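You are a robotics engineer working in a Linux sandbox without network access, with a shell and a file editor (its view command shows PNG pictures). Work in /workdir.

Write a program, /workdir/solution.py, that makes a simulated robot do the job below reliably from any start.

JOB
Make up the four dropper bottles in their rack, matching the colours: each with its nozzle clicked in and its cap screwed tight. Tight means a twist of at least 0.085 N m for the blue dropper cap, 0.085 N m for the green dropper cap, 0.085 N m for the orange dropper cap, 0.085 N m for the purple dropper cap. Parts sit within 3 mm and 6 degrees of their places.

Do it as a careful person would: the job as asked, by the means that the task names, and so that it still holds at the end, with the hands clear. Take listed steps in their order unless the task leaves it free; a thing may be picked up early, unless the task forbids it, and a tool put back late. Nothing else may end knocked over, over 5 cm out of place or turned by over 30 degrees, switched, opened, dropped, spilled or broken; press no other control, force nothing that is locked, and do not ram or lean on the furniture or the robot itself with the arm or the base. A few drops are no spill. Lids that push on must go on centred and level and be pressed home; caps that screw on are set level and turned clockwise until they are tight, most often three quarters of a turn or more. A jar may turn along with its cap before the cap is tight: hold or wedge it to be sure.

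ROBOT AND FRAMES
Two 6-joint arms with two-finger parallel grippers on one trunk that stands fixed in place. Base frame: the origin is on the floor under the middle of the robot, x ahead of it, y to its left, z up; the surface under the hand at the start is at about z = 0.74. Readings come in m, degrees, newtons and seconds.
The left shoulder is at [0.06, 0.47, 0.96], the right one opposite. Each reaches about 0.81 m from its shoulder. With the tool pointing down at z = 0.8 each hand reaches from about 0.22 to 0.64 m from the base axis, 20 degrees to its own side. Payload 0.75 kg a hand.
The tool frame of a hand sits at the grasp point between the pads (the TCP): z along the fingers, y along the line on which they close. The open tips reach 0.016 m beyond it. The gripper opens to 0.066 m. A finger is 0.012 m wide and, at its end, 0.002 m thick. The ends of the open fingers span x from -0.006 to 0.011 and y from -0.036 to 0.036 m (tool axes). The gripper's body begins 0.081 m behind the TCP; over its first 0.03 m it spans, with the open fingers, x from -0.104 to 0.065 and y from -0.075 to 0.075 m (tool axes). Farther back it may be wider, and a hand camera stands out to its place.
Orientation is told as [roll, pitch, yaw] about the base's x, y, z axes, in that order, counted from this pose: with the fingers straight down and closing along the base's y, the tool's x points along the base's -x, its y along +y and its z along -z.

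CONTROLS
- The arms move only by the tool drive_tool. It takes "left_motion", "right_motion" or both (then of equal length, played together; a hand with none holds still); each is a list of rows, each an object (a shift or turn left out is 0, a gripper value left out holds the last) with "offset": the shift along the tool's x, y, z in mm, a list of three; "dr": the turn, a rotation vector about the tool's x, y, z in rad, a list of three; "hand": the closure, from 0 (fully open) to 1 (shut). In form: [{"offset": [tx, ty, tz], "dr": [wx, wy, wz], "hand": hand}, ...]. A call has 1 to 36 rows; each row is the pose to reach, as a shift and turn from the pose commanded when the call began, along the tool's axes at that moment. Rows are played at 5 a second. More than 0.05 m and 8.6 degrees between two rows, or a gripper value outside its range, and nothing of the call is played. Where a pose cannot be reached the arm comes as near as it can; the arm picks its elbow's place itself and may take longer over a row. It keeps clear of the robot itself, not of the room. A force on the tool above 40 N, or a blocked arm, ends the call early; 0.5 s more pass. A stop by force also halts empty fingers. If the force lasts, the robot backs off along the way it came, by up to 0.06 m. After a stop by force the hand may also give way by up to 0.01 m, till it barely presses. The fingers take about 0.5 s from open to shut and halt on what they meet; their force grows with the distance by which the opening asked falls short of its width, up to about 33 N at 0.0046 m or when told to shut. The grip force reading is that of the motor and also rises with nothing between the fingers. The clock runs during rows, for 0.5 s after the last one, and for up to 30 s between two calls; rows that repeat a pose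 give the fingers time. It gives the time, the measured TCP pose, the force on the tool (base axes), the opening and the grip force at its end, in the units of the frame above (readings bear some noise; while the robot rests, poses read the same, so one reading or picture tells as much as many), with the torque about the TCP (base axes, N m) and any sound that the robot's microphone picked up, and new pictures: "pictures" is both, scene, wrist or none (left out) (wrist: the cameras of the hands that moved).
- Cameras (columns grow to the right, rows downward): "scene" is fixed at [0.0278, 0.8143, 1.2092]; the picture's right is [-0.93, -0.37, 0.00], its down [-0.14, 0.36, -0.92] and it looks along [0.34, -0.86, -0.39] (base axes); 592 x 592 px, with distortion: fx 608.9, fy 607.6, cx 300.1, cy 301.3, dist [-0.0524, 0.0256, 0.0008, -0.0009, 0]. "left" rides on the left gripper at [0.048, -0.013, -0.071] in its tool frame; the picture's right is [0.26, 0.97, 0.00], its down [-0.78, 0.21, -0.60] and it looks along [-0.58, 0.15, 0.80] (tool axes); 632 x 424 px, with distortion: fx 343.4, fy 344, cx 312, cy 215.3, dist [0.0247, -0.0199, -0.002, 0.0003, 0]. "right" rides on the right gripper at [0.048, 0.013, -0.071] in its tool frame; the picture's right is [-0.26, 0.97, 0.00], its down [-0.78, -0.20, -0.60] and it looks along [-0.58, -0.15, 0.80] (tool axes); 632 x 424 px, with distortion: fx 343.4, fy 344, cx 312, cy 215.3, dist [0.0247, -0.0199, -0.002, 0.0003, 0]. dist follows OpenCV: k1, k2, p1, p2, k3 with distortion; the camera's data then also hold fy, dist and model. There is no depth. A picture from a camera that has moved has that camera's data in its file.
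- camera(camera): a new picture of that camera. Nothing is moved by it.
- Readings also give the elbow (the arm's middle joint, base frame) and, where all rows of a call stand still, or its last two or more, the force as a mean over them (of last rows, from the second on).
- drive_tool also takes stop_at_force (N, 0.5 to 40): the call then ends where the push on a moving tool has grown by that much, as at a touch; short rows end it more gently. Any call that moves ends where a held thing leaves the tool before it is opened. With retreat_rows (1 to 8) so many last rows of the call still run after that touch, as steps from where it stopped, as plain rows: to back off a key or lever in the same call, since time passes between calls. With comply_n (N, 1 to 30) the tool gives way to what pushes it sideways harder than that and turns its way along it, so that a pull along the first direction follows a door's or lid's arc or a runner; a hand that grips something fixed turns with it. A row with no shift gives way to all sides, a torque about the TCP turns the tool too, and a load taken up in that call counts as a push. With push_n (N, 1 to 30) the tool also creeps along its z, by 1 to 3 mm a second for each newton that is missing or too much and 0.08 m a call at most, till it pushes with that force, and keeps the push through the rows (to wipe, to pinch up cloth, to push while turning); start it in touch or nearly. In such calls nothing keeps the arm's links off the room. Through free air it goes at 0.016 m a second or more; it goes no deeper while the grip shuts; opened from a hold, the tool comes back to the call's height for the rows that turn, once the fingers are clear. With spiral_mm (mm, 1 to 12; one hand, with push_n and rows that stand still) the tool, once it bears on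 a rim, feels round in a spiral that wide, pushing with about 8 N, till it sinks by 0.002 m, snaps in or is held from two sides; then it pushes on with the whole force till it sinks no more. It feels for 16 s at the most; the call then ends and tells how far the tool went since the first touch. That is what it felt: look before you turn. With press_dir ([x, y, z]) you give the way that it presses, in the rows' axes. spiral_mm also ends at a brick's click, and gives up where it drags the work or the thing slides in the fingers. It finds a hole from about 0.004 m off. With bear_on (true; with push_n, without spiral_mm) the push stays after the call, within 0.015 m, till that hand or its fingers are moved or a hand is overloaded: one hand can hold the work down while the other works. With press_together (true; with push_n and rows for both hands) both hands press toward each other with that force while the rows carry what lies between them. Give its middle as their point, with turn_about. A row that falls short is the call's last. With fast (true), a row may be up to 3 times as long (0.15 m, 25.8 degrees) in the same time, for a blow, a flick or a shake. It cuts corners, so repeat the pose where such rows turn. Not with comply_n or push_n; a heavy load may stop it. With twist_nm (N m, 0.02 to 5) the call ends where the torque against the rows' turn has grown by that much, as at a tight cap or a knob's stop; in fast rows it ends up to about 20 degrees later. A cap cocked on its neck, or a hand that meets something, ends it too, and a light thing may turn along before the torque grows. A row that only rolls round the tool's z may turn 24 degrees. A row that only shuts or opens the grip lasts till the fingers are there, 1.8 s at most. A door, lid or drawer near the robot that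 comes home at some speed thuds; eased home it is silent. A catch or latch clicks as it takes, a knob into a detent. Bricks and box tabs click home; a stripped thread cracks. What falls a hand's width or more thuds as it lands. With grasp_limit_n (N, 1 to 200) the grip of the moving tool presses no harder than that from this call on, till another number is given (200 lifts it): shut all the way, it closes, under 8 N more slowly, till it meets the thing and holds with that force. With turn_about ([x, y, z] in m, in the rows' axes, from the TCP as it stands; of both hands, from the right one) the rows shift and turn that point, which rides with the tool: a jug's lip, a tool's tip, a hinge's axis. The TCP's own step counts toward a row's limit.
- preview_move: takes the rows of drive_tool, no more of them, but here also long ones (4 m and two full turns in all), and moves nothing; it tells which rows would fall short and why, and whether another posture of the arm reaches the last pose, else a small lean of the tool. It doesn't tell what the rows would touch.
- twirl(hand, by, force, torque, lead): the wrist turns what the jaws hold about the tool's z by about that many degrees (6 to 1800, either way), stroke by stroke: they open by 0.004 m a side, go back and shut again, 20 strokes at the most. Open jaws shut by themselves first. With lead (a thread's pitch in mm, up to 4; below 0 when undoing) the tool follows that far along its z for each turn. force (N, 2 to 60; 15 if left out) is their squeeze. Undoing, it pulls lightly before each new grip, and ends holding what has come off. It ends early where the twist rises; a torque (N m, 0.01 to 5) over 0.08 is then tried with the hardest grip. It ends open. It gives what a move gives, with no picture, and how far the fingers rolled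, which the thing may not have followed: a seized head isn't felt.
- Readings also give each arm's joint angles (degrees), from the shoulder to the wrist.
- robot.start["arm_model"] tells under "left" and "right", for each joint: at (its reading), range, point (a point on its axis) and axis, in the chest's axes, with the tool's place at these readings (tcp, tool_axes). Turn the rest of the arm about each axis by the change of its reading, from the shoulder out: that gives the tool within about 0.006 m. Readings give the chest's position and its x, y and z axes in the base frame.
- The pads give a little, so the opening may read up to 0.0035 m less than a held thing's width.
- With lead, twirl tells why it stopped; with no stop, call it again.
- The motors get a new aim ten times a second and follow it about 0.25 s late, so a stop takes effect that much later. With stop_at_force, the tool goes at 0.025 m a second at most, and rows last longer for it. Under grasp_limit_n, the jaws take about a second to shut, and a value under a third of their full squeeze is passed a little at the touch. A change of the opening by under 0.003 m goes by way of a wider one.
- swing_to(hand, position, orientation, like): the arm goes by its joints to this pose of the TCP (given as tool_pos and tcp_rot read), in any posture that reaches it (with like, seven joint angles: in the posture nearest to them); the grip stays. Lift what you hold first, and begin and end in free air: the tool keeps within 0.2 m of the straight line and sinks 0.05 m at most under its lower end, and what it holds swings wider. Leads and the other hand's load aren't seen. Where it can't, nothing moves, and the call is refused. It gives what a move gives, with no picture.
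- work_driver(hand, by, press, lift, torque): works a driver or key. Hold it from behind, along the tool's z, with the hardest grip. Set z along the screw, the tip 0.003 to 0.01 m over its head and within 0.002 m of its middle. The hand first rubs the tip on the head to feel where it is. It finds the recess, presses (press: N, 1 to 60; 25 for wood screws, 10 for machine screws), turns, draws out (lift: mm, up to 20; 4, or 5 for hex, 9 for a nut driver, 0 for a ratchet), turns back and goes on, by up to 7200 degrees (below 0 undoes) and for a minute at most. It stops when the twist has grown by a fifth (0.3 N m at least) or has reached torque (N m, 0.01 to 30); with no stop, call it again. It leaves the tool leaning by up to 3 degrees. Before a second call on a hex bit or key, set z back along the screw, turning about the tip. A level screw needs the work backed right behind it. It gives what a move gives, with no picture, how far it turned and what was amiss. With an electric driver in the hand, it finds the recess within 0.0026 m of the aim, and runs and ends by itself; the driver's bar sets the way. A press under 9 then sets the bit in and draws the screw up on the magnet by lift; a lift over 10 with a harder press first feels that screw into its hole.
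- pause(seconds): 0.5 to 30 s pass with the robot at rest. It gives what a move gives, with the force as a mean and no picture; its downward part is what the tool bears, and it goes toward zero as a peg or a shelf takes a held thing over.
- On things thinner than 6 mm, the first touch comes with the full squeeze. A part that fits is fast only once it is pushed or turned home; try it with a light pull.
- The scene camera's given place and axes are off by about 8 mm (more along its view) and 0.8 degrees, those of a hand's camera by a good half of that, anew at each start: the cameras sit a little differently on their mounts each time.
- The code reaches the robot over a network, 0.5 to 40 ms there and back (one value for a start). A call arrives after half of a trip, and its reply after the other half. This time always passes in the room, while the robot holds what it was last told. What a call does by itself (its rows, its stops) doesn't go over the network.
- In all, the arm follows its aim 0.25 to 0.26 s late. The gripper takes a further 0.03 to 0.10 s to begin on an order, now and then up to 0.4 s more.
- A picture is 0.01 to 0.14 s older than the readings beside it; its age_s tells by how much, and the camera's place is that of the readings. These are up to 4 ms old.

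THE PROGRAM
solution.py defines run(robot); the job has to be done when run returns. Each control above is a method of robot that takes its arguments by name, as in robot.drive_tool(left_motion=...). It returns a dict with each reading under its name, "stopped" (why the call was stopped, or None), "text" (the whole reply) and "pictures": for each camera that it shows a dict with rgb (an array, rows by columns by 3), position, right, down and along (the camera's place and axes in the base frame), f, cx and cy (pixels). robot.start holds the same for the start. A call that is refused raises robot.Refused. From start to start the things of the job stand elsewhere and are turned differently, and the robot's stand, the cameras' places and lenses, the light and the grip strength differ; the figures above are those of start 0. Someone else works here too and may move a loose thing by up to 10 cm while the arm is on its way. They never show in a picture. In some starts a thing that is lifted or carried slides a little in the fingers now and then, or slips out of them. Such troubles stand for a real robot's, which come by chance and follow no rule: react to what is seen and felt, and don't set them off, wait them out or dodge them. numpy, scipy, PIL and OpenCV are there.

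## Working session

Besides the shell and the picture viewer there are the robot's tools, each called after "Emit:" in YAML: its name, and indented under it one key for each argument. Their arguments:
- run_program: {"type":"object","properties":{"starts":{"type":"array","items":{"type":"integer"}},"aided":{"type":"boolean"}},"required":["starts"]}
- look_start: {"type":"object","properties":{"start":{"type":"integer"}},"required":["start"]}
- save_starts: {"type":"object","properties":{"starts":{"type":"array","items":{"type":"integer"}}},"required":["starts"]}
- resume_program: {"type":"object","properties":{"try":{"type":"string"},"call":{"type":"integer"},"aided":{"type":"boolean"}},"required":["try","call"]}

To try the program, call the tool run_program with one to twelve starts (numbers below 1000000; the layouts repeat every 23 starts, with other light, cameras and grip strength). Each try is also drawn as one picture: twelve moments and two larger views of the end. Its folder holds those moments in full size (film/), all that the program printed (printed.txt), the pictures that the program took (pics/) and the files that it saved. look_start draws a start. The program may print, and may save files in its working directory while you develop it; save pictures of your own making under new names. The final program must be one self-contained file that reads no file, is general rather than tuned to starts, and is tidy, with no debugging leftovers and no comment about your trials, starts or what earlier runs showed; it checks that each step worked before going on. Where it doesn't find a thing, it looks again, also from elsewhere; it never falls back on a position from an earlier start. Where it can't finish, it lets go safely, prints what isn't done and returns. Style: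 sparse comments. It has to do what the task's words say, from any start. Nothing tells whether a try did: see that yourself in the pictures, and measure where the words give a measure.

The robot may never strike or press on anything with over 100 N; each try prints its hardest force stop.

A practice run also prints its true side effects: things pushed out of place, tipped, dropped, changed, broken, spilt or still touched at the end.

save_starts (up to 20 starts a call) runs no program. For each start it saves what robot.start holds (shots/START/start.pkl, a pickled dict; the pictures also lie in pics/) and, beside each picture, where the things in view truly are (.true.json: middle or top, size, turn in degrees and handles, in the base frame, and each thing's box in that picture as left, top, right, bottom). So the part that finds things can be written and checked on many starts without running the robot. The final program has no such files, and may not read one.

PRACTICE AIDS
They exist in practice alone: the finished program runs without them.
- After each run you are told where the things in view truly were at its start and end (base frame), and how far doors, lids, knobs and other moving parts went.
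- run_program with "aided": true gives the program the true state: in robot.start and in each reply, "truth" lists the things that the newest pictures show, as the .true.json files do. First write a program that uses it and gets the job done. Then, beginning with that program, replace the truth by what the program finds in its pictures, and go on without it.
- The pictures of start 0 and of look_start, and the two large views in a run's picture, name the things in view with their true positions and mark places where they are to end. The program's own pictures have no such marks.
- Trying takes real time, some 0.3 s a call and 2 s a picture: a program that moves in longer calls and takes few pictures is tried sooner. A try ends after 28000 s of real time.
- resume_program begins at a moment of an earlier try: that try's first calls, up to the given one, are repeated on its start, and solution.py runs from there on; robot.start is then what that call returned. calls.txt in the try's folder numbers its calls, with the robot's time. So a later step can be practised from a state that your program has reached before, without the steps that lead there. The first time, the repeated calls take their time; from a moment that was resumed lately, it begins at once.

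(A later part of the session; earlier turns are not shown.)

```bash
cd /workdir && cat src/i_plan.py src/j_job.py
```

```text
OPENING = {'bottle': 0.048, 'nozzle': 0.023, 'cap': 0.038}
PADS, BACK, LIFT = np.array([0, 0, 0.01]), 0.045, 0.05
# Angles between the fingers and the part's axis, for carries from and to standing (1), lying (0) or upside down (-1).
LEANS = {(1, 1): (0, 6, 12, 18, 24, 35, 45, -20, -35), (0, 1): (-42, -48, -51, 48, 55, 59, 62),
         (0, 0): (90, 65, 115, -90, -65, -115), (-1, 0): (128, 135, -135, -142)}
# The table leaves no room for more lean than this; a part that is set down a little askew rights itself.
MOST_LEAN = -40 * DEG, 51 * DEG
Grip = collections.namedtuple('Grip', 'p axis handle')


def attitude(axis):
    return int(round(axis[2] * 0.8))


def basis(z, y):
    y = unit(y - z * (y @ z))
    return np.c_[np.cross(y, z), y, z]


def lean_of(axis):
    return np.arctan2(-axis[0], -axis[2])


def in_hand(part, lean, upright=True):
    """The part's middle and axis in the axes of a tool that holds it, and what the fingers close on."""
    s, c = np.sin(lean * DEG), np.cos(lean * DEG)
    axis, handle = np.array([-s, 0, -c]), 'cap' if part.capped and upright else part.kind
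    along = {'bottle': 0.004 * upright, 'cap': -0.0055 + SEAT['cap'] * part.capped,
             'nozzle': 0.006 * (abs(s) + abs(c)) - 0.0013 if upright else 0.002}[handle]
    offset = 0.0035 * np.sign(s) * (part.kind == 'nozzle' and not upright and abs(lean) < 63)
    return Grip(PADS - axis * along + offset * np.array([-c, 0, s]), axis, handle)


def holding(grip, pose, jaws):
    """The tool pose that puts a held part at a pose, with the jaws closing along the given line."""
    axis, lean = grip[1], lean_of(grip[1])
    if attitude(pose[1]) == 1 and abs(lean) < 68 * DEG:
        axis = ry(np.clip(lean, *MOST_LEAN) - lean) @ axis
    R = basis(pose[1], jaws) @ basis(axis, np.array([0., 1, 0])).T
    return pose[0] - R @ grip[0], R


class Planner:
    """Finds how to bring a part to its place, setting it down on the way if need be."""

    def __init__(self, world, part):
        self.world, self.part, self.rooms = world, part, {}
        self.margin = 0.0005 if part.arm else 0.003
        self.things, self.full_rack = [other for other in world.standing() if other is not part], world.full_rack()

    def room(self, arm, handle, p, full):
        things = tuple(other for other in self.things + self.full_rack * full if norm((other.p - p)[:2]) > 0.008)
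        if (arm, handle, things) not in self.rooms:
            self.rooms[arm, handle, things] = self.world.room(arm, OPENING[handle], things, (self.world.other(arm).rest, 0.066))
        return self.rooms[arm, handle, things]

    def stance(self, arm, grip, pose, full=False):
        """The cost and joint angles of the best way to hold the part at a pose (with the rack as it is, or full), or None."""
        facing, lying, options = heading(arm.facing(pose[0])), attitude(pose[1]) == 0, []
        square = unit(np.cross(pose[1], UP if lying else facing))
        for turn in (0, 180) if lying else range(-180, 180, 15):
            p, R = holding(grip, pose, rot(pose[1] * turn * DEG) @ square)
            q = arm.solve(p, R) if R[2, 2] < -0.3 else None
            if q is not None:
                strain = 4 * abs(R[:, 2] @ np.cross(UP, facing)) + 0.1 * abs(q[5])
                strain += 30 * max(0, 1.2 - q[2]) ** 2 + 20 * max(0, 0.55 - abs(q[4])) ** 2
                options.append((strain, p, R, q))
        best, room = None, self.room(arm, grip.handle, pose[0], full)
        for strain, p, R, q in sorted(options, key=lambda option: option[0]):
            if best and best[0] < strain:
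                break
            gap = room(q)
            if gap > self.margin:
                near = [arm.solve(p + way, R, q) for way in (-BACK * R[:, 2], LIFT * UP)]
                if all(n is not None and room(n) > 2 * self.margin for n in near):
                    cost = strain + 12 * max(0, 1 - gap / 0.012) ** 2
                    best = (cost, q) if not best or cost < best[0] else best
        return best

    def shut_in(self):
        """Whether a full rack would leave no way to pick the part up."""
        part, stands = self.part, attitude(self.part.axis)
        leans = [lean for (start, _), leans in LEANS.items() if start == stands for lean in leans]
        return not any(self.stance(arm, in_hand(part, lean, stands == 1), part.pose(), True) for arm in self.world.arms for lean in leans)

    def plan(self, direct=True):
        """The first carry on the way home: arm, grip, joint angles to pick up, and pose to set down (None for home).

        None if there is no way."""
        part = self.part
        poses = [part.pose(), (self.world.home(part), UP)]

        @functools.lru_cache(None)
        def stance(arm, lean, upright, i):
            return self.stance(arm, in_hand(part, lean, upright), poses[i], i > 1 and part.kind != 'bottle')

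        def carries(i, targets):
            stands = attitude(poses[i][1])
            for j, rest in targets.items():
                leans = LEANS.get((stands, attitude(poses[j][1])), ()) if j > 1 or stands == 1 and (direct or i) else ()
                for arm, lean in itertools.product(self.world.arms, leans):
                    first = stance(arm, lean, stands == 1, i)
                    second = first and stance(arm, lean, stands == 1, j)
                    if second:
                        awkward = (lean < 0) + abs(lean) / 25 if stands == 1 else stands == 0 and lean in (-51, 62)
                        yield rest + 2 + first[0] + second[0] + awkward + 3 * norm(poses[i][0] - poses[j][0]), arm, lean, first[1], j

        targets, spots = {1: 0.}, None
        for depth, axes in enumerate(([], [UP], [UP], attitudes(part.kind, True))):
            spots = spots or axes and self.spots()
            first = len(poses)
            poses += [(spot + UP * part.depth(axis), axis) for axis in axes for spot in spots]
            costs = {i: min((carry[0] for carry in carries(i, targets)), default=None) for i in range(first, len(poses))}
            targets.update({i: cost for i, cost in costs.items() if cost})
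            best = min(carries(0, targets), key=lambda carry: carry[0], default=None)
            if best and (best[0] < 8 * (depth + 1) or depth > 1):
                _, arm, lean, q, j = best
                return arm, in_hand(part, lean, attitude(part.axis) == 1), q, poses[j] if j > 1 else None

    def spots(self):
        """A spread of free places: near the part, between the arms and near its home."""
        free, chosen = self.world.free_spots(self.part), []
        for wish, count in ((self.part.pose()[0], 6), (np.array([0.34, 0, TABLE]), 14), (self.world.home(self.part), 17)):
            for spot in sorted(free, key=lambda spot: norm(spot - wish)):
                if len(chosen) < count and all(norm(spot - other) > 0.045 for other in chosen):
                    chosen.append(spot)
        return chosen

    def meeting(self, arm, grip):
        """Where the other hand can hold the bottle that an arm carries by its cap.

        Returns the joint angles to bring it there, the other hand's grip and joint angles, and those for twisting."""
        holder, best = self.world.other(arm), None
        side, upright = in_hand(self.part, 90, False), in_hand(self.part, 0)
        side = side._replace(p=side.p - 0.005 * UP)
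        room = self.world.room(arm, OPENING['cap'], self.things, (holder.rest, 0.066))
        for z, x, y, turn in itertools.product((0.85, 0.88, 0.91), (0.32, 0.38, 0.44), (0.04, 0.1, -0.02), (0, -20, 20)):
            pose = np.array([x, arm.side * y, z]), UP
            jaws = arm.facing(pose[0]) + np.pi / 2
            own = [holding(grip, pose, heading(jaws))] + [holding(upright, pose, heading(jaws + a * DEG)) for a in (50, 25, 0, -25, -50)]
            own += [(p - BACK * R[:, 2], R) for p, R in own[:2]]
            p, R = holding(side, pose, heading(holder.facing(pose[0]) + (90 + turn) * DEG))
            mine, theirs = [arm.solve(*at) for at in own], [holder.solve(p - back * R[:, 2], R) for back in (0, BACK)]
            if any(q is None for q in mine + theirs) or min(abs(q[4]) for q in theirs) < 20 * DEG:
                continue
            gaps = [room(q) for q in mine] + [self.world.room(holder, OPENING['bottle'], self.things, (q, OPENING['cap']))(t)
                                              for q in mine[:6] for t in theirs]
            gaps += [np.min(np.linalg.norm(other.balls()[:, :3] - pose[0] + 0.034 * UP, axis=1)) - 0.035 for other in self.things]
            merit = min(min(gaps), 0.015) - 0.05 * (z - 0.85) - 0.00005 * abs(turn) - 0.02 * max(0, 1.2 - min(q[2] for q in mine + theirs))
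            if min(gaps) > 0.006 and (not best or merit > best[0]):
                best = merit, mine[0], side, theirs[0], mine[1]
        if not best:
            raise Fault('no room to tighten the ' + self.part.top.name)
        return best[1:]


# Inward azimuth, radius, height, tilt and spin of the tool.
SURVEY = [(-15, .22, 1.08, -12, -10), (25, .22, 1.10, -12, 10), (55, .30, 1.10, -12, 25), (72, .45, 1.08, -8, 60),
          (42, .46, 1.02, 5, 10), (12, .42, 1.02, 5, 30), (-12, .42, 1.02, 0, -35)]
SIGHT = unit([-0.25, 0, 1])
# Height over its home at which a part stands on the rim that it has to pass, and at which it rests once past it.
RIM, REST = {'bottle': 0.016, 'nozzle': 0.007, 'cap': 0.013}, {'bottle': 0., 'nozzle': 0.0045, 'cap': 0.003}


class Scout:
    """Moves the arms through free air and finds things."""

    def __init__(self, robot):
        self.robot = robot
        self.arms = [Arm(self, 'left'), Arm(self, 'right')]
        self.world = World(self.arms)
        self.sounds = ''

    def call(self, control, **arguments):
        try:
            reply = getattr(self.robot, control)(**arguments)
        except self.robot.Refused as refusal:
            raise Refusal('a move was refused: %s' % refusal)
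        if 'left_tool_pos' in reply:
            for arm in self.arms:
                arm.read(reply)
        self.sounds += str(reply.get('heard') or '')
        return reply

    def look(self, arm):
        self.call('pause', seconds=0.5)
        return View(arm, self.call('camera', camera=arm.name)['pictures'][arm.name])

    def travel(self, arm, goal):
        for stop in self.world.route(arm, goal):
            start = arm.q
            for q in np.linspace(start, stop, int(abs(stop - start)[:5].max() / (50 * DEG)) + 2)[1:]:
                arm.glide(q)

    def park(self, arm):
        if abs(arm.q - arm.rest).max() > 3 * DEG:
            self.travel(arm, arm.rest)

    def free_hand(self, arm, width=0.066):
        """Make one empty hand ready, with the other out of its way."""
        self.park(self.world.other(arm))
        if abs(arm.width - width) > 0.002:
            arm.grip(width)

    def sweep(self, arm, shift=0):
        self.free_hand(arm)
        views = []
        for azimuth, radius, z, tilt, spin in SURVEY:
            azimuth = -arm.side * (azimuth + shift) * DEG
            q = arm.solve(np.r_[arm.shoulder[:2], z] + heading(azimuth) * radius, tool(azimuth, tilt * DEG, arm.side * spin * DEG))
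            if q is not None and self.world.room(arm)(q) > 0.02:
                self.travel(arm, q)
                views.append(self.look(arm))
        return views

    def orbit(self, arm, target, count, distances=(.23, .32)):
        """Views of a place, in postures as unlike as can be."""
        self.free_hand(arm)
        gap, poses = self.world.room(arm), []
        for turn, tilt, spin, distance in itertools.product((-50, -25, 0, 25, 50), (-15, 10, 25, 42), range(-150, 151, 50), distances):
            R = tool(arm.facing(target) + turn * DEG, tilt * DEG, spin * DEG)
            q = arm.solve(target - R @ (arm.cam_p + unit(SIGHT - [0, 6 * arm.cam_p[1], 0]) * distance), R)
            if q is not None and gap(q) > 0.025 and unit(target - arm.camera(q)[0])[2] < -0.68:
                poses.append(q)
        chosen, views = [arm.q], []
        while len(chosen) <= min(count, len(poses)):
            chosen.append(max(poses, key=lambda q: min(norm((q - c) * [3, 2, 1.5, 1, 1, .5]) for c in chosen)))
        chosen.pop(0)
        while chosen:
            self.travel(arm, chosen.pop(int(np.argmin([norm(q - arm.q) for q in chosen]))))
            views.append(self.look(arm))
        return views

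    def nearer(self, p):
        return min(self.arms, key=lambda arm: norm(p - arm.shoulder))

    def survey(self):
        world, views = self.world, []
        for arm in sorted(self.arms, key=lambda arm: -abs(arm.pose()[0][1])):
            self.park(arm)
        for shift in (0, 14, -12):
            views += self.sweep(self.arms[0], shift) + self.sweep(self.arms[1], shift)
            rack, _ = sight_rack(views, 0.06)
            if rack is not None:
                break
        else:
            raise Fault('the rack was not found')
        for arm in self.arms[::-1]:
            views += self.orbit(arm, np.r_[rack[:2], RACK_TOP], 9)
        rack, sights = sight_rack(views, 0.07)
        rack, self.rms = calibrate(self.arms, sights, rack)
        for view in views:
            view.place()
        leaflet = chart_leaflet(views)
        world.ground = np.maximum(chart_trays(views), TABLE if leaflet is None else leaflet)
        world.set_rack(rack)
        self.spot(views, list(world.parts.values()))

    def spot(self, views, parts):
        """Search pictures for lost parts. Returns those still missing."""
        for colour in HUES:
            wanted = [part for part in parts if part.colour == colour]
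            taken = [part.p for part in self.world.standing() if part not in parts]
            for part, pose in search(views, wanted, self.world.heights, taken).items() if wanted else []:
                (part.p, part.axis), part.lost = pose, False
        return [part for part in parts if part.lost]

    def find(self, part):
        """Look for a part round its last place, then all over the table."""
        places = [np.array([x, y, TABLE]) for x in (0.33, 0.55) for y in (0, 0.22, -0.22, 0.45, -0.45)]
        if part.p is not None:
            last = np.r_[part.p[:2], TABLE]
            places = [last] + sorted(places, key=lambda p: norm(p - last))
        for place in places:
            if not self.spot(self.orbit(self.nearer(place), place, 4, (.3, .36)), [part]):
                return
        part.p = None
        raise Fault('the %s was not found' % part.name)

    def take_stock(self):
        """Look at the rack again, and at what stands in it."""
        world = self.world
        place = np.r_[world.rack[:2], RACK_TOP]
        views = self.orbit(self.nearer(place), place, 4)
        rack, sights = sight_rack(views, 0.015)
        if len(sights) < 2:
            views += self.sweep(self.arms[0]) + self.sweep(self.arms[1])
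            rack, sights = sight_rack(views, 0.015)
        if not sights:
            raise Fault('the rack was not found')
        world.set_rack(fit_rack(sights, rack))
        for part in world.parts.values():
            bottle = world.bottle_for(part)
            if part is bottle and (part.placed or part.lost):
                places = [world.home(part, colour) for colour in HUES]
            elif part.lost and bottle.placed:
                places = [world.home(part) + REST[part.kind] * UP]
            else:
                continue
            for shift, tilt in ((0.0015, 0.01), (0.004, 0.15)):
                fits = [part.fit(nearest_views(views, p, 4), p, UP, [shift] * 3 + [tilt] * 3, reaches=(.008, .005, .003, .001, .001)) for p in places]
                p, axis, score = max(fits, key=lambda fit: fit[2])
                if score > 0.5:
                    part.p, part.axis = p, axis if axis[2] < np.cos(5 * DEG) else UP
                    break
            self.note('stock', part, p, axis, score, None)
            part.lost = score <= 0.5
            part.placed = not part.lost and part is bottle and part.axis is UP and norm(p - world.home(part)) < 0.005
        self.spot(views, [part for part in world.parts.values() if part.lost])

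    def note(self, *what):
        pass
```

```bash
cd /workdir && cat src/k_work.py
```

```text
SQUEEZE = {'bottle': 24, 'nozzle': 28, 'cap': 24}
CLEAR = {'bottle': 0.028, 'nozzle': 0.025, 'cap': 0.038}
GIRTH = {'bottle': (0.025, 0.033), 'nozzle': (0.007, 0.016), 'cap': (0.0165, 0.024)}


class Handler(Scout):
    """Picks parts up and puts them down."""

    def holds(self, arm):
        return arm.handle is not None and GIRTH[arm.handle][0] < arm.width < GIRTH[arm.handle][1]

    def check_grip(self, arm, part):
        if not self.holds(arm):
            raise Fault('the %s is not in the fingers' % part.name)

    def hover(self, arm, q):
        """The view from just short of a grip."""
        p, R = arm.pose(q)
        self.travel(arm, arm.solve(p - BACK * R[:, 2], R, q, 4 * DEG))
        return self.look(arm)

    def close_on(self, arm, part, grip, pose):
        jaws = arm.pose(arm.target)[1][:, 1]
        if attitude(pose[1]) == 0:
            jaws = np.cross(pose[1], UP) * np.sign(np.cross(pose[1], UP) @ jaws)
        p, R = holding(grip, pose, jaws)
        arm.settle(p - 0.014 * R[:, 2], R, PADS, 0.0015, 0.002, 4)
        arm.move(p - 0.002 * R[:, 2], R)
        arm.settle(p, R, PADS, 0.0009, 0.001, 6)
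        if part.kind == 'nozzle' and attitude(pose[1]) == 0:
            arm.plunge(0.002, 2.5)
        arm.handle = grip.handle
        arm.grip(0, SQUEEZE[grip.handle])
        self.check_grip(arm, part)

    def entrust(self, arm, part, pose):
        """From now on the part rides with this hand."""
        p, R = arm.pose()
        if part.arm:
            part.arm.held = None
        part.p, part.axis, part.arm, arm.held = (pose[0] - p) @ R * [1, 0, 1], unit(pose[1] @ R * [1, 0, 1]), arm, part
        part.placed = False
        self.note('gripped', part, part.p, part.axis, 0, None)

    def release(self, arm):
        part, width = arm.held, OPENING[arm.handle]
        if part:
            part.p, part.axis = part.pose()
            part.arm = arm.held = None
        arm.relax()
        arm.grip(width)
        arm.handle = None
        self.back_off(arm)

    def lift(self, arm, by=LIFT * UP):
        """Go clear in a straight line, or else up from the shoulder."""
        try:
            arm.shift(by)
        except Fault:
            arm.follow(np.linspace(arm.q, arm.q - [0, 5 * DEG, 0, 0, 0, 0], 5)[1:])

    def back_off(self, arm):
        self.lift(arm, -BACK * arm.pose()[1][:, 2])

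    def pick(self, arm, part, grip, q):
        """Pick a part up. Returns False if it turns out to lie elsewhere."""
        self.free_hand(arm, OPENING[grip.handle])
        view, before = self.hover(arm, q), part.pose()
        p, axis, score = fit_resting(part, [view], *before, (.008, .005, .003, .001, .001))
        self.note('hover', part, p, axis, score, view)
        if score < 0.55:
            if part.placed:
                raise Fault('the %s is not where it was' % part.name)
            part.lost = True
            self.spot([view], [part])
            return False
        part.p, part.axis = p, axis
        if norm(p - before[0]) > 0.01 or axis @ before[1] < np.cos(12 * DEG):
            return False
        self.close_on(arm, part, grip, (p, axis))
        self.entrust(arm, part, (p, axis))
        self.lift(arm)
        return True

    def weigh_up(self, arm, view):
        """Measure how the held part sits in the fingers. Returns whether that is still much as it was."""
        part, before = arm.held, arm.held.axis
        self.check_grip(arm, part)

        def fit(turn, slide):
            p, axis = PADS + ry(turn) @ (part.p + slide * part.axis - PADS), ry(turn) @ part.axis
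            return part.fit([view], view.tcp + view.tool @ p, view.tool @ axis, [.001, .0004, .001, .02, .04, .02], view.tool)

        p, axis, score = fit(0, 0)
        if score < 0.6:
            other = max((fit(turn * DEG, slide) for turn in range(-90, 91, 15) for slide in (-0.006, 0, 0.006)), key=lambda f: f[2])
            if other[2] > score + 0.12:
                p, axis, score = other
        self.note('held', part, p, axis, score, view)
        if score < 0.35:
            raise Fault('the %s is not seen in the fingers' % part.name)
        part.p, part.axis = (p - view.tcp) @ view.tool, axis @ view.tool
        return part.axis @ before > np.cos(10 * DEG)

    def above(self, arm, pose, height):
        """The tool pose that holds the part over a pose."""
        return holding((arm.held.p, arm.held.axis), (pose[0] + height * UP, pose[1]), arm.pose(arm.target)[1][:, 1])

    def viewpoint(self, arm, pose, mark):
        """Joint angles that hold the part a little over a pose, with the marked points in sight."""
        part, views = arm.held, []
        stance = Planner(self.world, part).stance(arm, Grip(part.p, part.axis, arm.handle), pose)
        if stance:
            (p, R), gap = arm.pose(stance[1]), self.world.room(arm)
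            for up, back, aside in itertools.product((0, 0.01, 0.025, 0.04), (0, 0.012, 0.025, 0.04, 0.055), (0, -0.02, 0.02)):
                at = p + (CLEAR[part.kind] + up) * UP - back * np.cross(UP, R[:, 1]) + aside * R[:, 1]
                q, local = arm.solve(at, R, stance[1], 2 * DEG), (mark - at) @ R
                if q is not None and gap(q) > 0.006:
                    sight = (local - arm.cam_p) @ arm.cam_R
                    seen = ~hand(arm.width).hides(arm.cam_p, local, 0.002, part) & (abs(sight[:, :2]) < sight[:, 2:] * [0.8, 0.55]).all(1)
                    views.append((seen.mean() - 4 * norm(at - p), q))
        if not views:
            raise Fault('no room to put down the ' + part.name)
        return max(views, key=lambda view: view[0])[1]

    def bring(self, arm, pose, mark):
        """Carry the held part to over a pose and see how it sits. Returns that view."""
        for _ in range(3):
            self.travel(arm, self.viewpoint(arm, pose, mark))
            view = self.look(arm)
            if self.weigh_up(arm, view):
                return view
        raise Fault('the %s keeps slipping' % arm.held.name)

    def go_over(self, arm, pose, height):
        """Bring the held part to a height over a pose, crossing high up."""
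        part = arm.held
        arm.move(*self.above(arm, pose, max(height + 0.008, part.pose()[0][2] - pose[0][2] - 0.003)))
        arm.settle(*self.above(arm, pose, height), part.p - part.axis * part.height / 2)

    def set_down(self, arm, pose):
        part = arm.held
        self.bring(arm, pose, pose[0][None])
        self.go_over(arm, pose, 0.004)
        arm.plunge(0.01)
        self.release(arm)
        part.p, part.axis = np.r_[part.p[:2], pose[0][2]], pose[1]

    def put_away(self, arm):
        """Set the held part down on the nearest free spot: as it is seen in the fingers, else by feel."""
        part = arm.held
        planner = Planner(self.world, part)
        spots = planner.spots()
        with contextlib.suppress(Fault):
            self.weigh_up(arm, self.look(arm))
            for axis, spot in itertools.product([UP] + attitudes(part.kind, True), spots):
                pose = spot + UP * part.depth(axis), axis
                if planner.stance(arm, Grip(part.p, part.axis, arm.handle), pose):
                    return self.set_down(arm, pose)
        drop, room = 0.015 + part.height + 0.03 * part.capped, self.world.room(arm, OPENING[arm.handle], planner.things)
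        for spot, tilt in itertools.product(spots, (0, 20, 40)):
            way = [arm.solve(spot + (0.022 + up) * UP, tool(arm.facing(spot), tilt * DEG)) for up in (drop, drop / 2, 0)]
            if self.holds(arm) and all(q is not None and room(q) > 0.005 for q in way):
                self.travel(arm, way[0])
                return arm.sink(drop)

    def let_go(self):
        """After a fault: put down what is held, free both hands and draw them back."""
        for arm in sorted(self.arms, key=lambda arm: arm.held is not None):
            with contextlib.suppress(Fault):
                if arm.held and self.holds(arm):
                    arm.relax()
                    self.lift(arm)
                    self.put_away(arm)
            with contextlib.suppress(Fault):
                if arm.held:
                    arm.held.lost = True
                if arm.handle:
                    self.release(arm)
                elif self.world.room(arm)(arm.q) < 0.015:
                    arm.relax()
                    self.back_off(arm)
                self.park(arm)


# The roll joint's give in N m per radian; its torque (of which friction takes up to 0.05 N m) that is enough, and plenty.
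ROLL_STIFFNESS, TIGHT, PLENTY = 8.5, 0.16, 0.26


class Job(Handler):
    """Makes up the bottles."""

    def sight_rack(self, view):
        rack = self.world.rack
        for _ in range(2):
            rings = {colour: ring_rays(view, colour, well(rack, colour)) for colour in HUES}
            if sum(map(len, rings.values())) < 12:
                raise Fault('the rack is not where it was')
            rack = fit_rack([(view, rings)], rack)
        self.note('rack', None, rack, ring_misses(view, rings, rack), [len(r) for r in rings.values()], view)
        self.world.set_rack(rack)

    def sight_bottle(self, view, bottle):
        """Measure a bottle that stands in its well."""
        home = self.world.home(bottle)
        p, axis, score = bottle.fit([view], np.r_[bottle.p[:2], home[2]], UP, [.005, .005, .0012, .01, .01, .01])
        self.note('home', bottle, p, axis, score, view)
        if score < 0.45 or norm(p - home) > 0.007:
            raise Fault('the %s is not in its well' % bottle.name)
        bottle.p, bottle.axis = p, UP

    def approach(self, arm):
        """Carry the held part to over its place. Returns that place as seen from there."""
        part, world = arm.held, self.world
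        bottle = world.bottle_for(part)
        if part is bottle:
            self.sight_rack(self.bring(arm, (world.home(part), UP), well(world.rack, part.colour) + RING * circle(12)))
            return world.home(part)
        mark = np.vstack([bottle.p + UP * z + 0.008 * circle(8) for z in (0.034, 0.05 if bottle.top else 0.034)])
        self.sight_bottle(self.bring(arm, (bottle.p + UP * SEAT[part.kind], UP), mark), bottle)
        return bottle.p + UP * SEAT[part.kind]

    def touch_down(self, arm, home, aim):
        """Lower the held part at an offset from its place. Returns the offset that it came to, and its height over that place."""
        part = arm.held
        rim, rest = RIM[part.kind], REST[part.kind]
        reach = (home - arm.shoulder) * [1, 1, 0]
        slant = (arm.shoulder[2] - home[2]) * reach / (reach @ reach)
        over = lambda: part.pose()[0][2] - home[2]
        self.go_over(arm, (home + aim + slant * 0.004, UP), rim + 0.003)
        self.check_grip(arm, part)
        p, axis = part.pose()
        landing = (p - axis * part.height / 2 - home - slant * (over() - rim + 0.001)) * [1, 1, 0]
        if not arm.plunge(over() - rim + 0.004):
            arm.relax()
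            if rim - rest > 0.005:
                arm.settle(*self.above(arm, (home + landing + slant * 0.003, UP), rest + 0.003), part.p, 0.001, 0.002, 4)
            arm.plunge(0.01)
        self.note('felt', part, *part.pose(), over(), None)
        return landing, over()

    def insert(self, arm, below, seats=lambda: True):
        """Touch down where the opening most likely is, until the held part gets below a height and seats. Returns where."""
        spots = 0.0005 * np.mgrid[-9:10, -9:10, :1].reshape(3, -1).T
        near = lambda offsets, scale: 1 / (1 + ((offsets / scale) ** 2).sum(-1) ** 2)
        odds = near(spots, 0.0015)
        for _ in range(3):
            home, limit, odds = self.approach(arm), below, np.sqrt(odds * near(spots, 0.0015))
            for _ in range(6):
                landing, height = self.touch_down(arm, home, spots[np.argmax(near(spots[:, None] - spots, 0.0011) @ odds)])
                if height < limit:
                    if seats():
                        return home + landing
                    limit = height - 0.001
                odds *= 1 - 0.9 * near(spots - landing, 0.0011)
            self.lift(arm, 0.03 * UP)
        raise Fault('the %s does not go in' % arm.held.name)

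    def seat_bottle(self, arm, bottle):
        if bottle.capped and not bottle.tight:
            self.tighten(arm, bottle)
        self.insert(arm, 0.007)
        self.release(arm)
        self.sight_bottle(self.look(arm), bottle)
        bottle.placed = True

    def seat_nozzle(self, arm, nozzle):
        bottle, self.sounds = self.world.bottle_for(nozzle), ''

        def clicks():
            for force in range(6, min(17 + 4 * nozzle.faults, 25), 2):
                if 'snap' not in self.sounds:
                    arm.press(force)
            self.note('press %d' % force, nozzle, *nozzle.pose(), nozzle.pose()[0][2] - bottle.p[2] - SEAT['nozzle'], None)
            return 'snap' in self.sounds

        try:
            self.insert(arm, 0.01, clicks)
        finally:
            if 'snap' in self.sounds:
                bottle.take_on(nozzle)
        self.release(arm)
        self.sight_bottle(self.look(arm), bottle)

    def seat_cap(self, arm, cap):
        """Set a cap on and run it down its thread, stroke by stroke."""
        bottle, middle = self.world.bottle_for(cap), self.insert(arm, 0.007)
        middle[2], jaws = cap.pose()[0][2] - 0.001, bearing(arm.pose()[1][:, 1])
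        grip = cap.p * [1, 0, 1], unit(cap.axis * [1, 0, 1]) if abs(lean_of(cap.axis)) > 3 * DEG else -UP
        room = self.world.room(arm, 0.032, [part for part in self.world.standing() if part is not bottle])
        step, spans = 7.5 * DEG, []

        def pose(k, back=0.):
            p, R = holding(grip, (middle, UP), heading(jaws + k * step))
            return p - back * R[:, 2], R

        for way in (-1, 1):
            k, before = 0, arm.q
            while (q := arm.solve(*pose(k + way), before)) is not None and arm.solve(*pose(k + way, BACK), q) is not None:
                if room(q) < 0.003 or abs(q - before).max() > 20 * DEG:
                    break
                k, before = k + way, q
            spans.append(k)
        if spans[1] - spans[0] < 3:
            raise Fault('no room to turn the ' + cap.name)
        bottle.take_on(cap)
        k, turned = 0, 0
        while turned * step < 420 * DEG:
            if k == spans[0]:
                arm.relax()
                arm.grip(0.032)
                arm.follow(arm.through(map(pose, range(k, spans[1] + 1))))
                k = spans[1]
                arm.settle(*pose(k), grip[0], 0.001, 0.0015, 5)
                arm.grip(0, SQUEEZE['cap'])
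            self.check_grip(arm, cap)
            stroke = range(k - 1, max(k - 4, spans[0]) - 1, -1)
            arm.press(4, list(map(pose, stroke)))
            k, turned = stroke[-1], turned + len(stroke)
            self.note('turn', cap, arm.pose()[0] + arm.pose()[1] @ grip[0], UP, 0, None)
        self.release(arm)
        self.sight_bottle(self.look(arm), bottle)

    def join_in(self, arm, bottle, grip, q):
        """Grip a bottle that the other hand holds. Returns its pose as this arm sees it."""
        view, model = self.hover(arm, q), bottle if grip.handle == 'cap' else Part('bottle', bottle.colour)
        p, axis, score = model.fit([view], *bottle.pose(), [.005] * 3 + [.04] * 3, reaches=(.01, .006, .003, .001, .001))
        self.note('join', bottle, p, axis, score, view)
        self.check_grip(bottle.arm, bottle)
        if score < 0.2 and model is not bottle:
            self.world.cap_came_off(bottle)
        if score < 0.4:
            raise Fault('the %s is not seen in the other hand' % bottle.name)
        self.close_on(arm, bottle, grip, (p, axis))
        return p, axis

    def tighten(self, arm, bottle):
        """A bottle spins in its well, so the other hand holds it beside the rack for the last twist."""
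        holder, lean = self.world.other(arm), round(lean_of(bottle.axis) / DEG)
        there, side, to_hold, to_twist = Planner(self.world, bottle).meeting(arm, in_hand(bottle, lean))
        self.travel(arm, there)
        if not self.weigh_up(arm, self.look(arm)):
            raise Fault('the %s has slipped in the fingers' % bottle.name)
        holder.grip(OPENING['bottle'])
        self.entrust(holder, bottle, self.join_in(holder, bottle, side, to_hold))
        self.release(arm)
        self.join_in(arm, bottle, in_hand(bottle, 0), to_twist)
        self.twist(arm, bottle)
        self.release(arm)
        self.entrust(arm, bottle, self.join_in(arm, bottle, in_hand(bottle, lean), there))
        self.release(holder)
        self.park(holder)

    def twist(self, arm, bottle):
        """Roll the hand clockwise until the cap resists enough. Beyond that the pads slip, which spares the thread."""
        start, roll, loads = arm.target, np.eye(6)[5] * 8 * DEG, [0.] * 3
        for stroke in range(9):
            for k in range(1, 13):
                arm.follow([start + k * roll])
                self.check_grip(arm, bottle)
                self.check_grip(bottle.arm, bottle)
                loads.append((ROLL_STIFFNESS * (arm.aim - arm.q)[5] - arm.torque @ arm.pose()[1][:, 2]) / 2)
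                self.note('twist', bottle, arm.torque @ arm.pose()[1][:, 2], loads[-1], 0, None)
                if np.median(loads[-4:]) > TIGHT and min(loads[-4:]) > 0.7 * TIGHT or np.mean(loads[-2:]) > PLENTY:
                    bottle.tight = True
                    return
            arm.relax()
            arm.grip(0.032)
            arm.follow([start])
            if np.median(loads[-12:]) > 0.7 * TIGHT:
                bottle.arm.grip(0)
            arm.grip(0, 200 if np.median(loads[-12:]) > 0.7 * TIGHT else SQUEEZE['cap'])
        raise Fault('the %s does not get tight' % bottle.top.name)

    def fetch(self, part, direct=True):
        """One carry of a part, to its place or to somewhere on the way; or else of a part that hems it in."""
        if part.lost:
            self.find(part)
        near = [other for other in self.world.standing() if not other.placed and not other.lost and 0 < norm(other.p - part.p) < 0.09]
        for part, direct in [(part, direct)] + [(other, False) for other in sorted(near, key=lambda other: norm(other.p - part.p))]:
            if plan := Planner(self.world, part).plan(direct):
                break
        else:
            raise Fault('no way to take hold of a part')
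        arm, grip, q, pose = plan
        if self.pick(arm, part, grip, q):
            if pose is None:
                getattr(self, 'seat_' + part.kind)(arm, part)
            else:
                self.set_down(arm, pose)

    def next_steps(self):
        """The parts to work on, best first. Far wells go first, since the hand leans over the nearer ones."""
        world, steps = self.world, []
        for bottle in world.bottles:
            stage = 0 if not bottle.placed else 1 if not bottle.top else 2 if not bottle.capped else 3 if not bottle.tight else 4
            if stage < 4:
                part = world.parts[('bottle', 'nozzle', 'cap', 'bottle')[stage], bottle.colour]
                home = world.home(part)
                steps.append(((part.faults // 2, stage, -norm(home - self.nearer(home if part.lost else part.p).shoulder)), part))
        return [part for _, part in sorted(steps, key=lambda step: step[0]) if part.faults < 6 and part.tries < 25]

    def attempt(self, part, direct=True):
        part.tries += 1
        try:
            self.fetch(part, direct)
        except Fault as fault:
            print('Trying again: %s.' % fault)
            self.note('fault', None, fault, None, None, None)
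            part.faults += 1
            self.let_go()
            self.take_stock()

    def work(self):
        self.survey()
        for part in self.world.standing():
            for _ in range(4):
                if part.kind != 'bottle' and not part.placed and part.p is not None and Planner(self.world, part).shut_in():
                    self.attempt(part, direct=False)
        self.finish()

    def finish(self):
        while steps := self.next_steps():
            self.attempt(steps[0])
            if not self.next_steps():
                self.take_stock()

    def undone(self):
        return [text % bottle.colour for bottle in self.world.bottles for text, done in (
            ('the %s bottle is not in its well', bottle.placed), ('the %s nozzle is not clicked in', bottle.top),
            ('the %s cap is not screwed tight', bottle.tight)) if not done]
```

Emit:
run_program:
  starts: [0,8,17,21]
  aided: true

```text
start 0: the program ran to its end; ended at 1247 s after 1115 calls; force stops 0; side effects: none; picture: runs/033_start0/film.png
truly, at the start (base frame, m): dropper rack middle [0.437, 0.019, 0.751], turned -90.0 degrees; blue dropper bottle middle [0.449, 0.397, 0.778], turned -154.0 degrees; green dropper bottle middle [0.281, 0.125, 0.774], turned 116.0 degrees; orange dropper bottle middle [0.408, 0.351, 0.778], turned -125.0 degrees; purple dropper bottle middle [0.513, 0.022, 0.774], turned -50.0 degrees; blue dropper nozzle middle [0.501, 0.07, 0.752], turned -162.0 degrees; blue dropper cap middle [0.352, -0.438, 0.758], turned -111.0 degrees; green dropper nozzle middle [0.313, -0.037, 0.752], turned -161.0 degrees; green dropper cap middle [0.551, -0.207, 0.758], turned -13.0 degrees; orange dropper nozzle middle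 [0.299, -0.139, 0.752], turned 22.0 degrees; orange dropper cap middle [0.316, 0.023, 0.758], turned -99.0 degrees; purple dropper nozzle middle [0.508, -0.071, 0.752], turned 35.0 degrees; purple dropper cap middle [0.551, -0.073, 0.758], turned -86.0 degrees; job tray middle [0.409, -0.291, 0.748], turned -88.0 degrees; leaflet middle [0.687, 0.007, 0.873], turned -88.0 degrees; job tray middle [0.422, 0.329, 0.746], turned -111.0 degrees
truly, at the end (base frame, m): dropper rack middle [0.437, 0.019, 0.751], turned -90.0 degrees; blue dropper bottle middle [0.44, 0.105, 0.78], turned 98.0 degrees; green dropper bottle middle [0.301, 0.043, 0.774], turned 14.0 degrees; orange dropper bottle middle [0.363, 0.004, 0.774], turned -55.0 degrees; purple dropper bottle middle [0.322, -0.097, 0.774], turned -97.0 degrees; blue dropper cap middle [0.44, 0.105, 0.821], turned -106.0 degrees; green dropper cap middle [0.301, 0.043, 0.815], turned -75.0 degrees; orange dropper cap middle [0.363, 0.004, 0.815], turned 50.0 degrees; purple dropper cap middle [0.322, -0.097, 0.815], turned -136.0 degrees; job tray middle [0.422, 0.329, 0.746], turned -111.0 degrees; leaflet middle [0.687, 0.007, 0.873], turned -88.0 degrees; job tray middle [0.409, -0.291, 0.748], turned -88.0 degrees
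Trying again: the rack is not where it was.
Trying again: the rack is not where it was.
Trying again: the right arm stopped: out of reach.
Trying again: the right arm stopped: out of reach.
Trying again: no clear way for the left arm.

start 8: the program ran to its end; ended at 1217 s after 1088 calls; force stops 1, the hardest at 41 N; side effects: none; picture: runs/033_start8/film.png
truly, at the start (base frame, m): dropper rack middle [0.47, 0.089, 0.751], turned -100.0 degrees; blue dropper bottle middle [0.493, 0.367, 0.778], turned -138.0 degrees; green dropper bottle middle [0.504, 0.489, 0.774], turned -53.0 degrees; orange dropper bottle middle [0.558, 0.191, 0.774], turned 79.0 degrees; purple dropper bottle middle [0.607, 0.394, 0.774], turned -79.0 degrees; blue dropper nozzle middle [0.611, -0.224, 0.752], turned 105.0 degrees; blue dropper cap middle [0.399, -0.229, 0.762], turned 177.0 degrees; green dropper nozzle middle [0.415, -0.307, 0.75], turned 123.0 degrees; green dropper cap middle [0.703, -0.381, 0.758], turned -68.0 degrees; orange dropper nozzle middle [0.334, -0.059, 0.752], turned -24.0 degrees; orange dropper cap middle [0.567, -0.378, 0.758], turned -9.0 degrees; purple dropper nozzle middle [0.319, 0.035, 0.752], turned -135.0 degrees; purple dropper cap middle [0.331, 0.129, 0.758], turned -66.0 degrees; job tray middle [0.486, 0.339, 0.746], turned -90.0 degrees; job tray middle [0.475, -0.223, 0.748], turned -90.0 degrees
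truly, at the end (base frame, m): dropper rack middle [0.47, 0.089, 0.751], turned -101.0 degrees; blue dropper bottle middle [0.377, 0.002, 0.774], turned -176.0 degrees; green dropper bottle middle [0.477, 0.118, 0.78], turned -112.0 degrees; orange dropper bottle middle [0.467, 0.06, 0.78], turned -24.0 degrees; purple dropper bottle middle [0.398, 0.056, 0.774], turned 158.0 degrees; blue dropper cap middle [0.377, 0.002, 0.815], turned -113.0 degrees; green dropper cap middle [0.703, -0.381, 0.758], turned -68.0 degrees; orange dropper cap middle [0.467, 0.06, 0.82], turned -106.0 degrees; purple dropper cap middle [0.398, 0.056, 0.814], turned 108.0 degrees; job tray middle [0.486, 0.339, 0.746], turned -90.0 degrees; leaflet middle [0.741, -0.009, 0.873], turned -92.0 degrees
Trying again: the right arm stopped: stopped in row 2 (right hand): the force on the tool passed its limit at 41 N (the readings are from after the stop); the commanded pose is now the measured one.
Trying again: the green nozzle is not in the fingers.
Trying again: the rack is not where it was.
Trying again: the rack is not where it was.
Trying again: the right arm stopped: out of reach.

start 17: the program ran to its end; ended at 1536 s after 1388 calls; force stops 0; side effects: none; picture: runs/033_start17/film.png
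truly, at the start (base frame, m): dropper rack middle [0.498, 0.066, 0.751], turned -93.0 degrees; blue dropper bottle middle [0.345, 0.362, 0.778], turned 95.0 degrees; green dropper bottle middle [0.604, 0.316, 0.774], turned 24.0 degrees; orange dropper bottle middle [0.582, 0.199, 0.774], turned 26.0 degrees; purple dropper bottle middle [0.422, 0.349, 0.778], turned 42.0 degrees; blue dropper nozzle middle [0.568, 0.012, 0.752], turned -175.0 degrees; blue dropper cap middle [0.304, -0.308, 0.758], turned -34.0 degrees; green dropper nozzle middle [0.422, 0.003, 0.752], turned 156.0 degrees; green dropper cap middle [0.572, -0.033, 0.758], turned 140.0 degrees; orange dropper nozzle middle [0.333, -0.212, 0.752], turned -69.0 degrees; orange dropper cap middle [0.391, -0.256, 0.762], turned 61.0 degrees; purple dropper nozzle middle [0.459, -0.375, 0.752], turned 109.0 degrees; purple dropper cap middle [0.421, 0.053, 0.758], turned -129.0 degrees; job tray middle [0.475, -0.223, 0.748], turned -90.0 degrees; job tray middle [0.432, 0.37, 0.746], turned -85.0 degrees; leaflet middle [0.718, 0.015, 0.873], turned -90.0 degrees
truly, at the end (base frame, m): dropper rack middle [0.498, 0.066, 0.751], turned -94.0 degrees; blue dropper bottle middle [0.506, 0.153, 0.78], turned -39.0 degrees; green dropper bottle middle [0.503, 0.095, 0.78], turned -44.0 degrees; orange dropper bottle middle [0.499, 0.037, 0.78], turned -109.0 degrees; purple dropper bottle middle [0.494, -0.022, 0.78], turned 3.0 degrees; blue dropper cap middle [0.506, 0.153, 0.82], turned 115.0 degrees; green dropper cap middle [0.503, 0.095, 0.82], turned 57.0 degrees; orange dropper cap middle [0.499, 0.037, 0.82], turned -92.0 degrees; purple dropper cap middle [0.494, -0.022, 0.82], turned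 -31.0 degrees; job tray middle [0.475, -0.223, 0.748], turned -90.0 degrees; leaflet middle [0.718, 0.015, 0.873], turned -90.0 degrees; job tray middle [0.432, 0.37, 0.746], turned -85.0 degrees
Trying again: no room to put down the orange nozzle.

start 21: the program ran to its end; ended at 1517 s after 1369 calls; force stops 0; side effects: none; picture: runs/033_start21/film.png
truly, at the start (base frame, m): dropper rack middle [0.46, -0.03, 0.751], turned -84.0 degrees; blue dropper bottle middle [0.546, 0.051, 0.774], turned 37.0 degrees; green dropper bottle middle [0.446, 0.255, 0.778], turned -13.0 degrees; orange dropper bottle middle [0.321, 0.09, 0.774], turned -130.0 degrees; purple dropper bottle middle [0.57, 0.11, 0.774], turned -175.0 degrees; blue dropper nozzle middle [0.549, -0.39, 0.75], turned -74.0 degrees; blue dropper cap middle [0.407, -0.359, 0.762], turned 25.0 degrees; green dropper nozzle middle [0.324, -0.143, 0.752], turned 177.0 degrees; green dropper cap middle [0.323, -0.302, 0.758], turned -151.0 degrees; orange dropper nozzle middle [0.48, -0.176, 0.752], turned 177.0 degrees; orange dropper cap middle [0.343, -0.371, 0.758], turned -156.0 degrees; purple dropper nozzle middle [0.31, -0.196, 0.752], turned -5.0 degrees; purple dropper cap middle [0.335, -0.072, 0.758], turned 174.0 degrees; job tray middle [0.408, 0.248, 0.746], turned -94.0 degrees; job tray middle [0.475, -0.323, 0.748], turned -90.0 degrees; leaflet middle [0.74, -0.074, 0.873], turned -87.0 degrees
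truly, at the end (base frame, m): dropper rack middle [0.46, -0.031, 0.751], turned -84.0 degrees; blue dropper bottle middle [0.453, 0.056, 0.78], turned -54.0 degrees; green dropper bottle middle [0.393, 0.0, 0.774], turned -118.0 degrees; orange dropper bottle middle [0.466, -0.059, 0.78], turned 164.0 degrees; purple dropper bottle middle [0.315, -0.042, 0.774], turned 71.0 degrees; blue dropper cap middle [0.453, 0.056, 0.82], turned -95.0 degrees; green dropper cap middle [0.393, 0.0, 0.814], turned -83.0 degrees; orange dropper cap middle [0.466, -0.059, 0.82], turned -58.0 degrees; purple dropper cap middle [0.315, -0.042, 0.815], turned 87.0 degrees; job tray middle [0.478, -0.322, 0.748], turned -89.0 degrees; leaflet middle [0.74, -0.074, 0.873], turned -87.0 degrees; job tray middle [0.408, 0.248, 0.746], turned -94.0 degrees
Trying again: the rack is not where it was.
Trying again: the rack is not where it was.
Trying again: the left arm stopped: out of reach.
Trying again: the left arm stopped: out of reach.
Trying again: the rack is not where it was.
```

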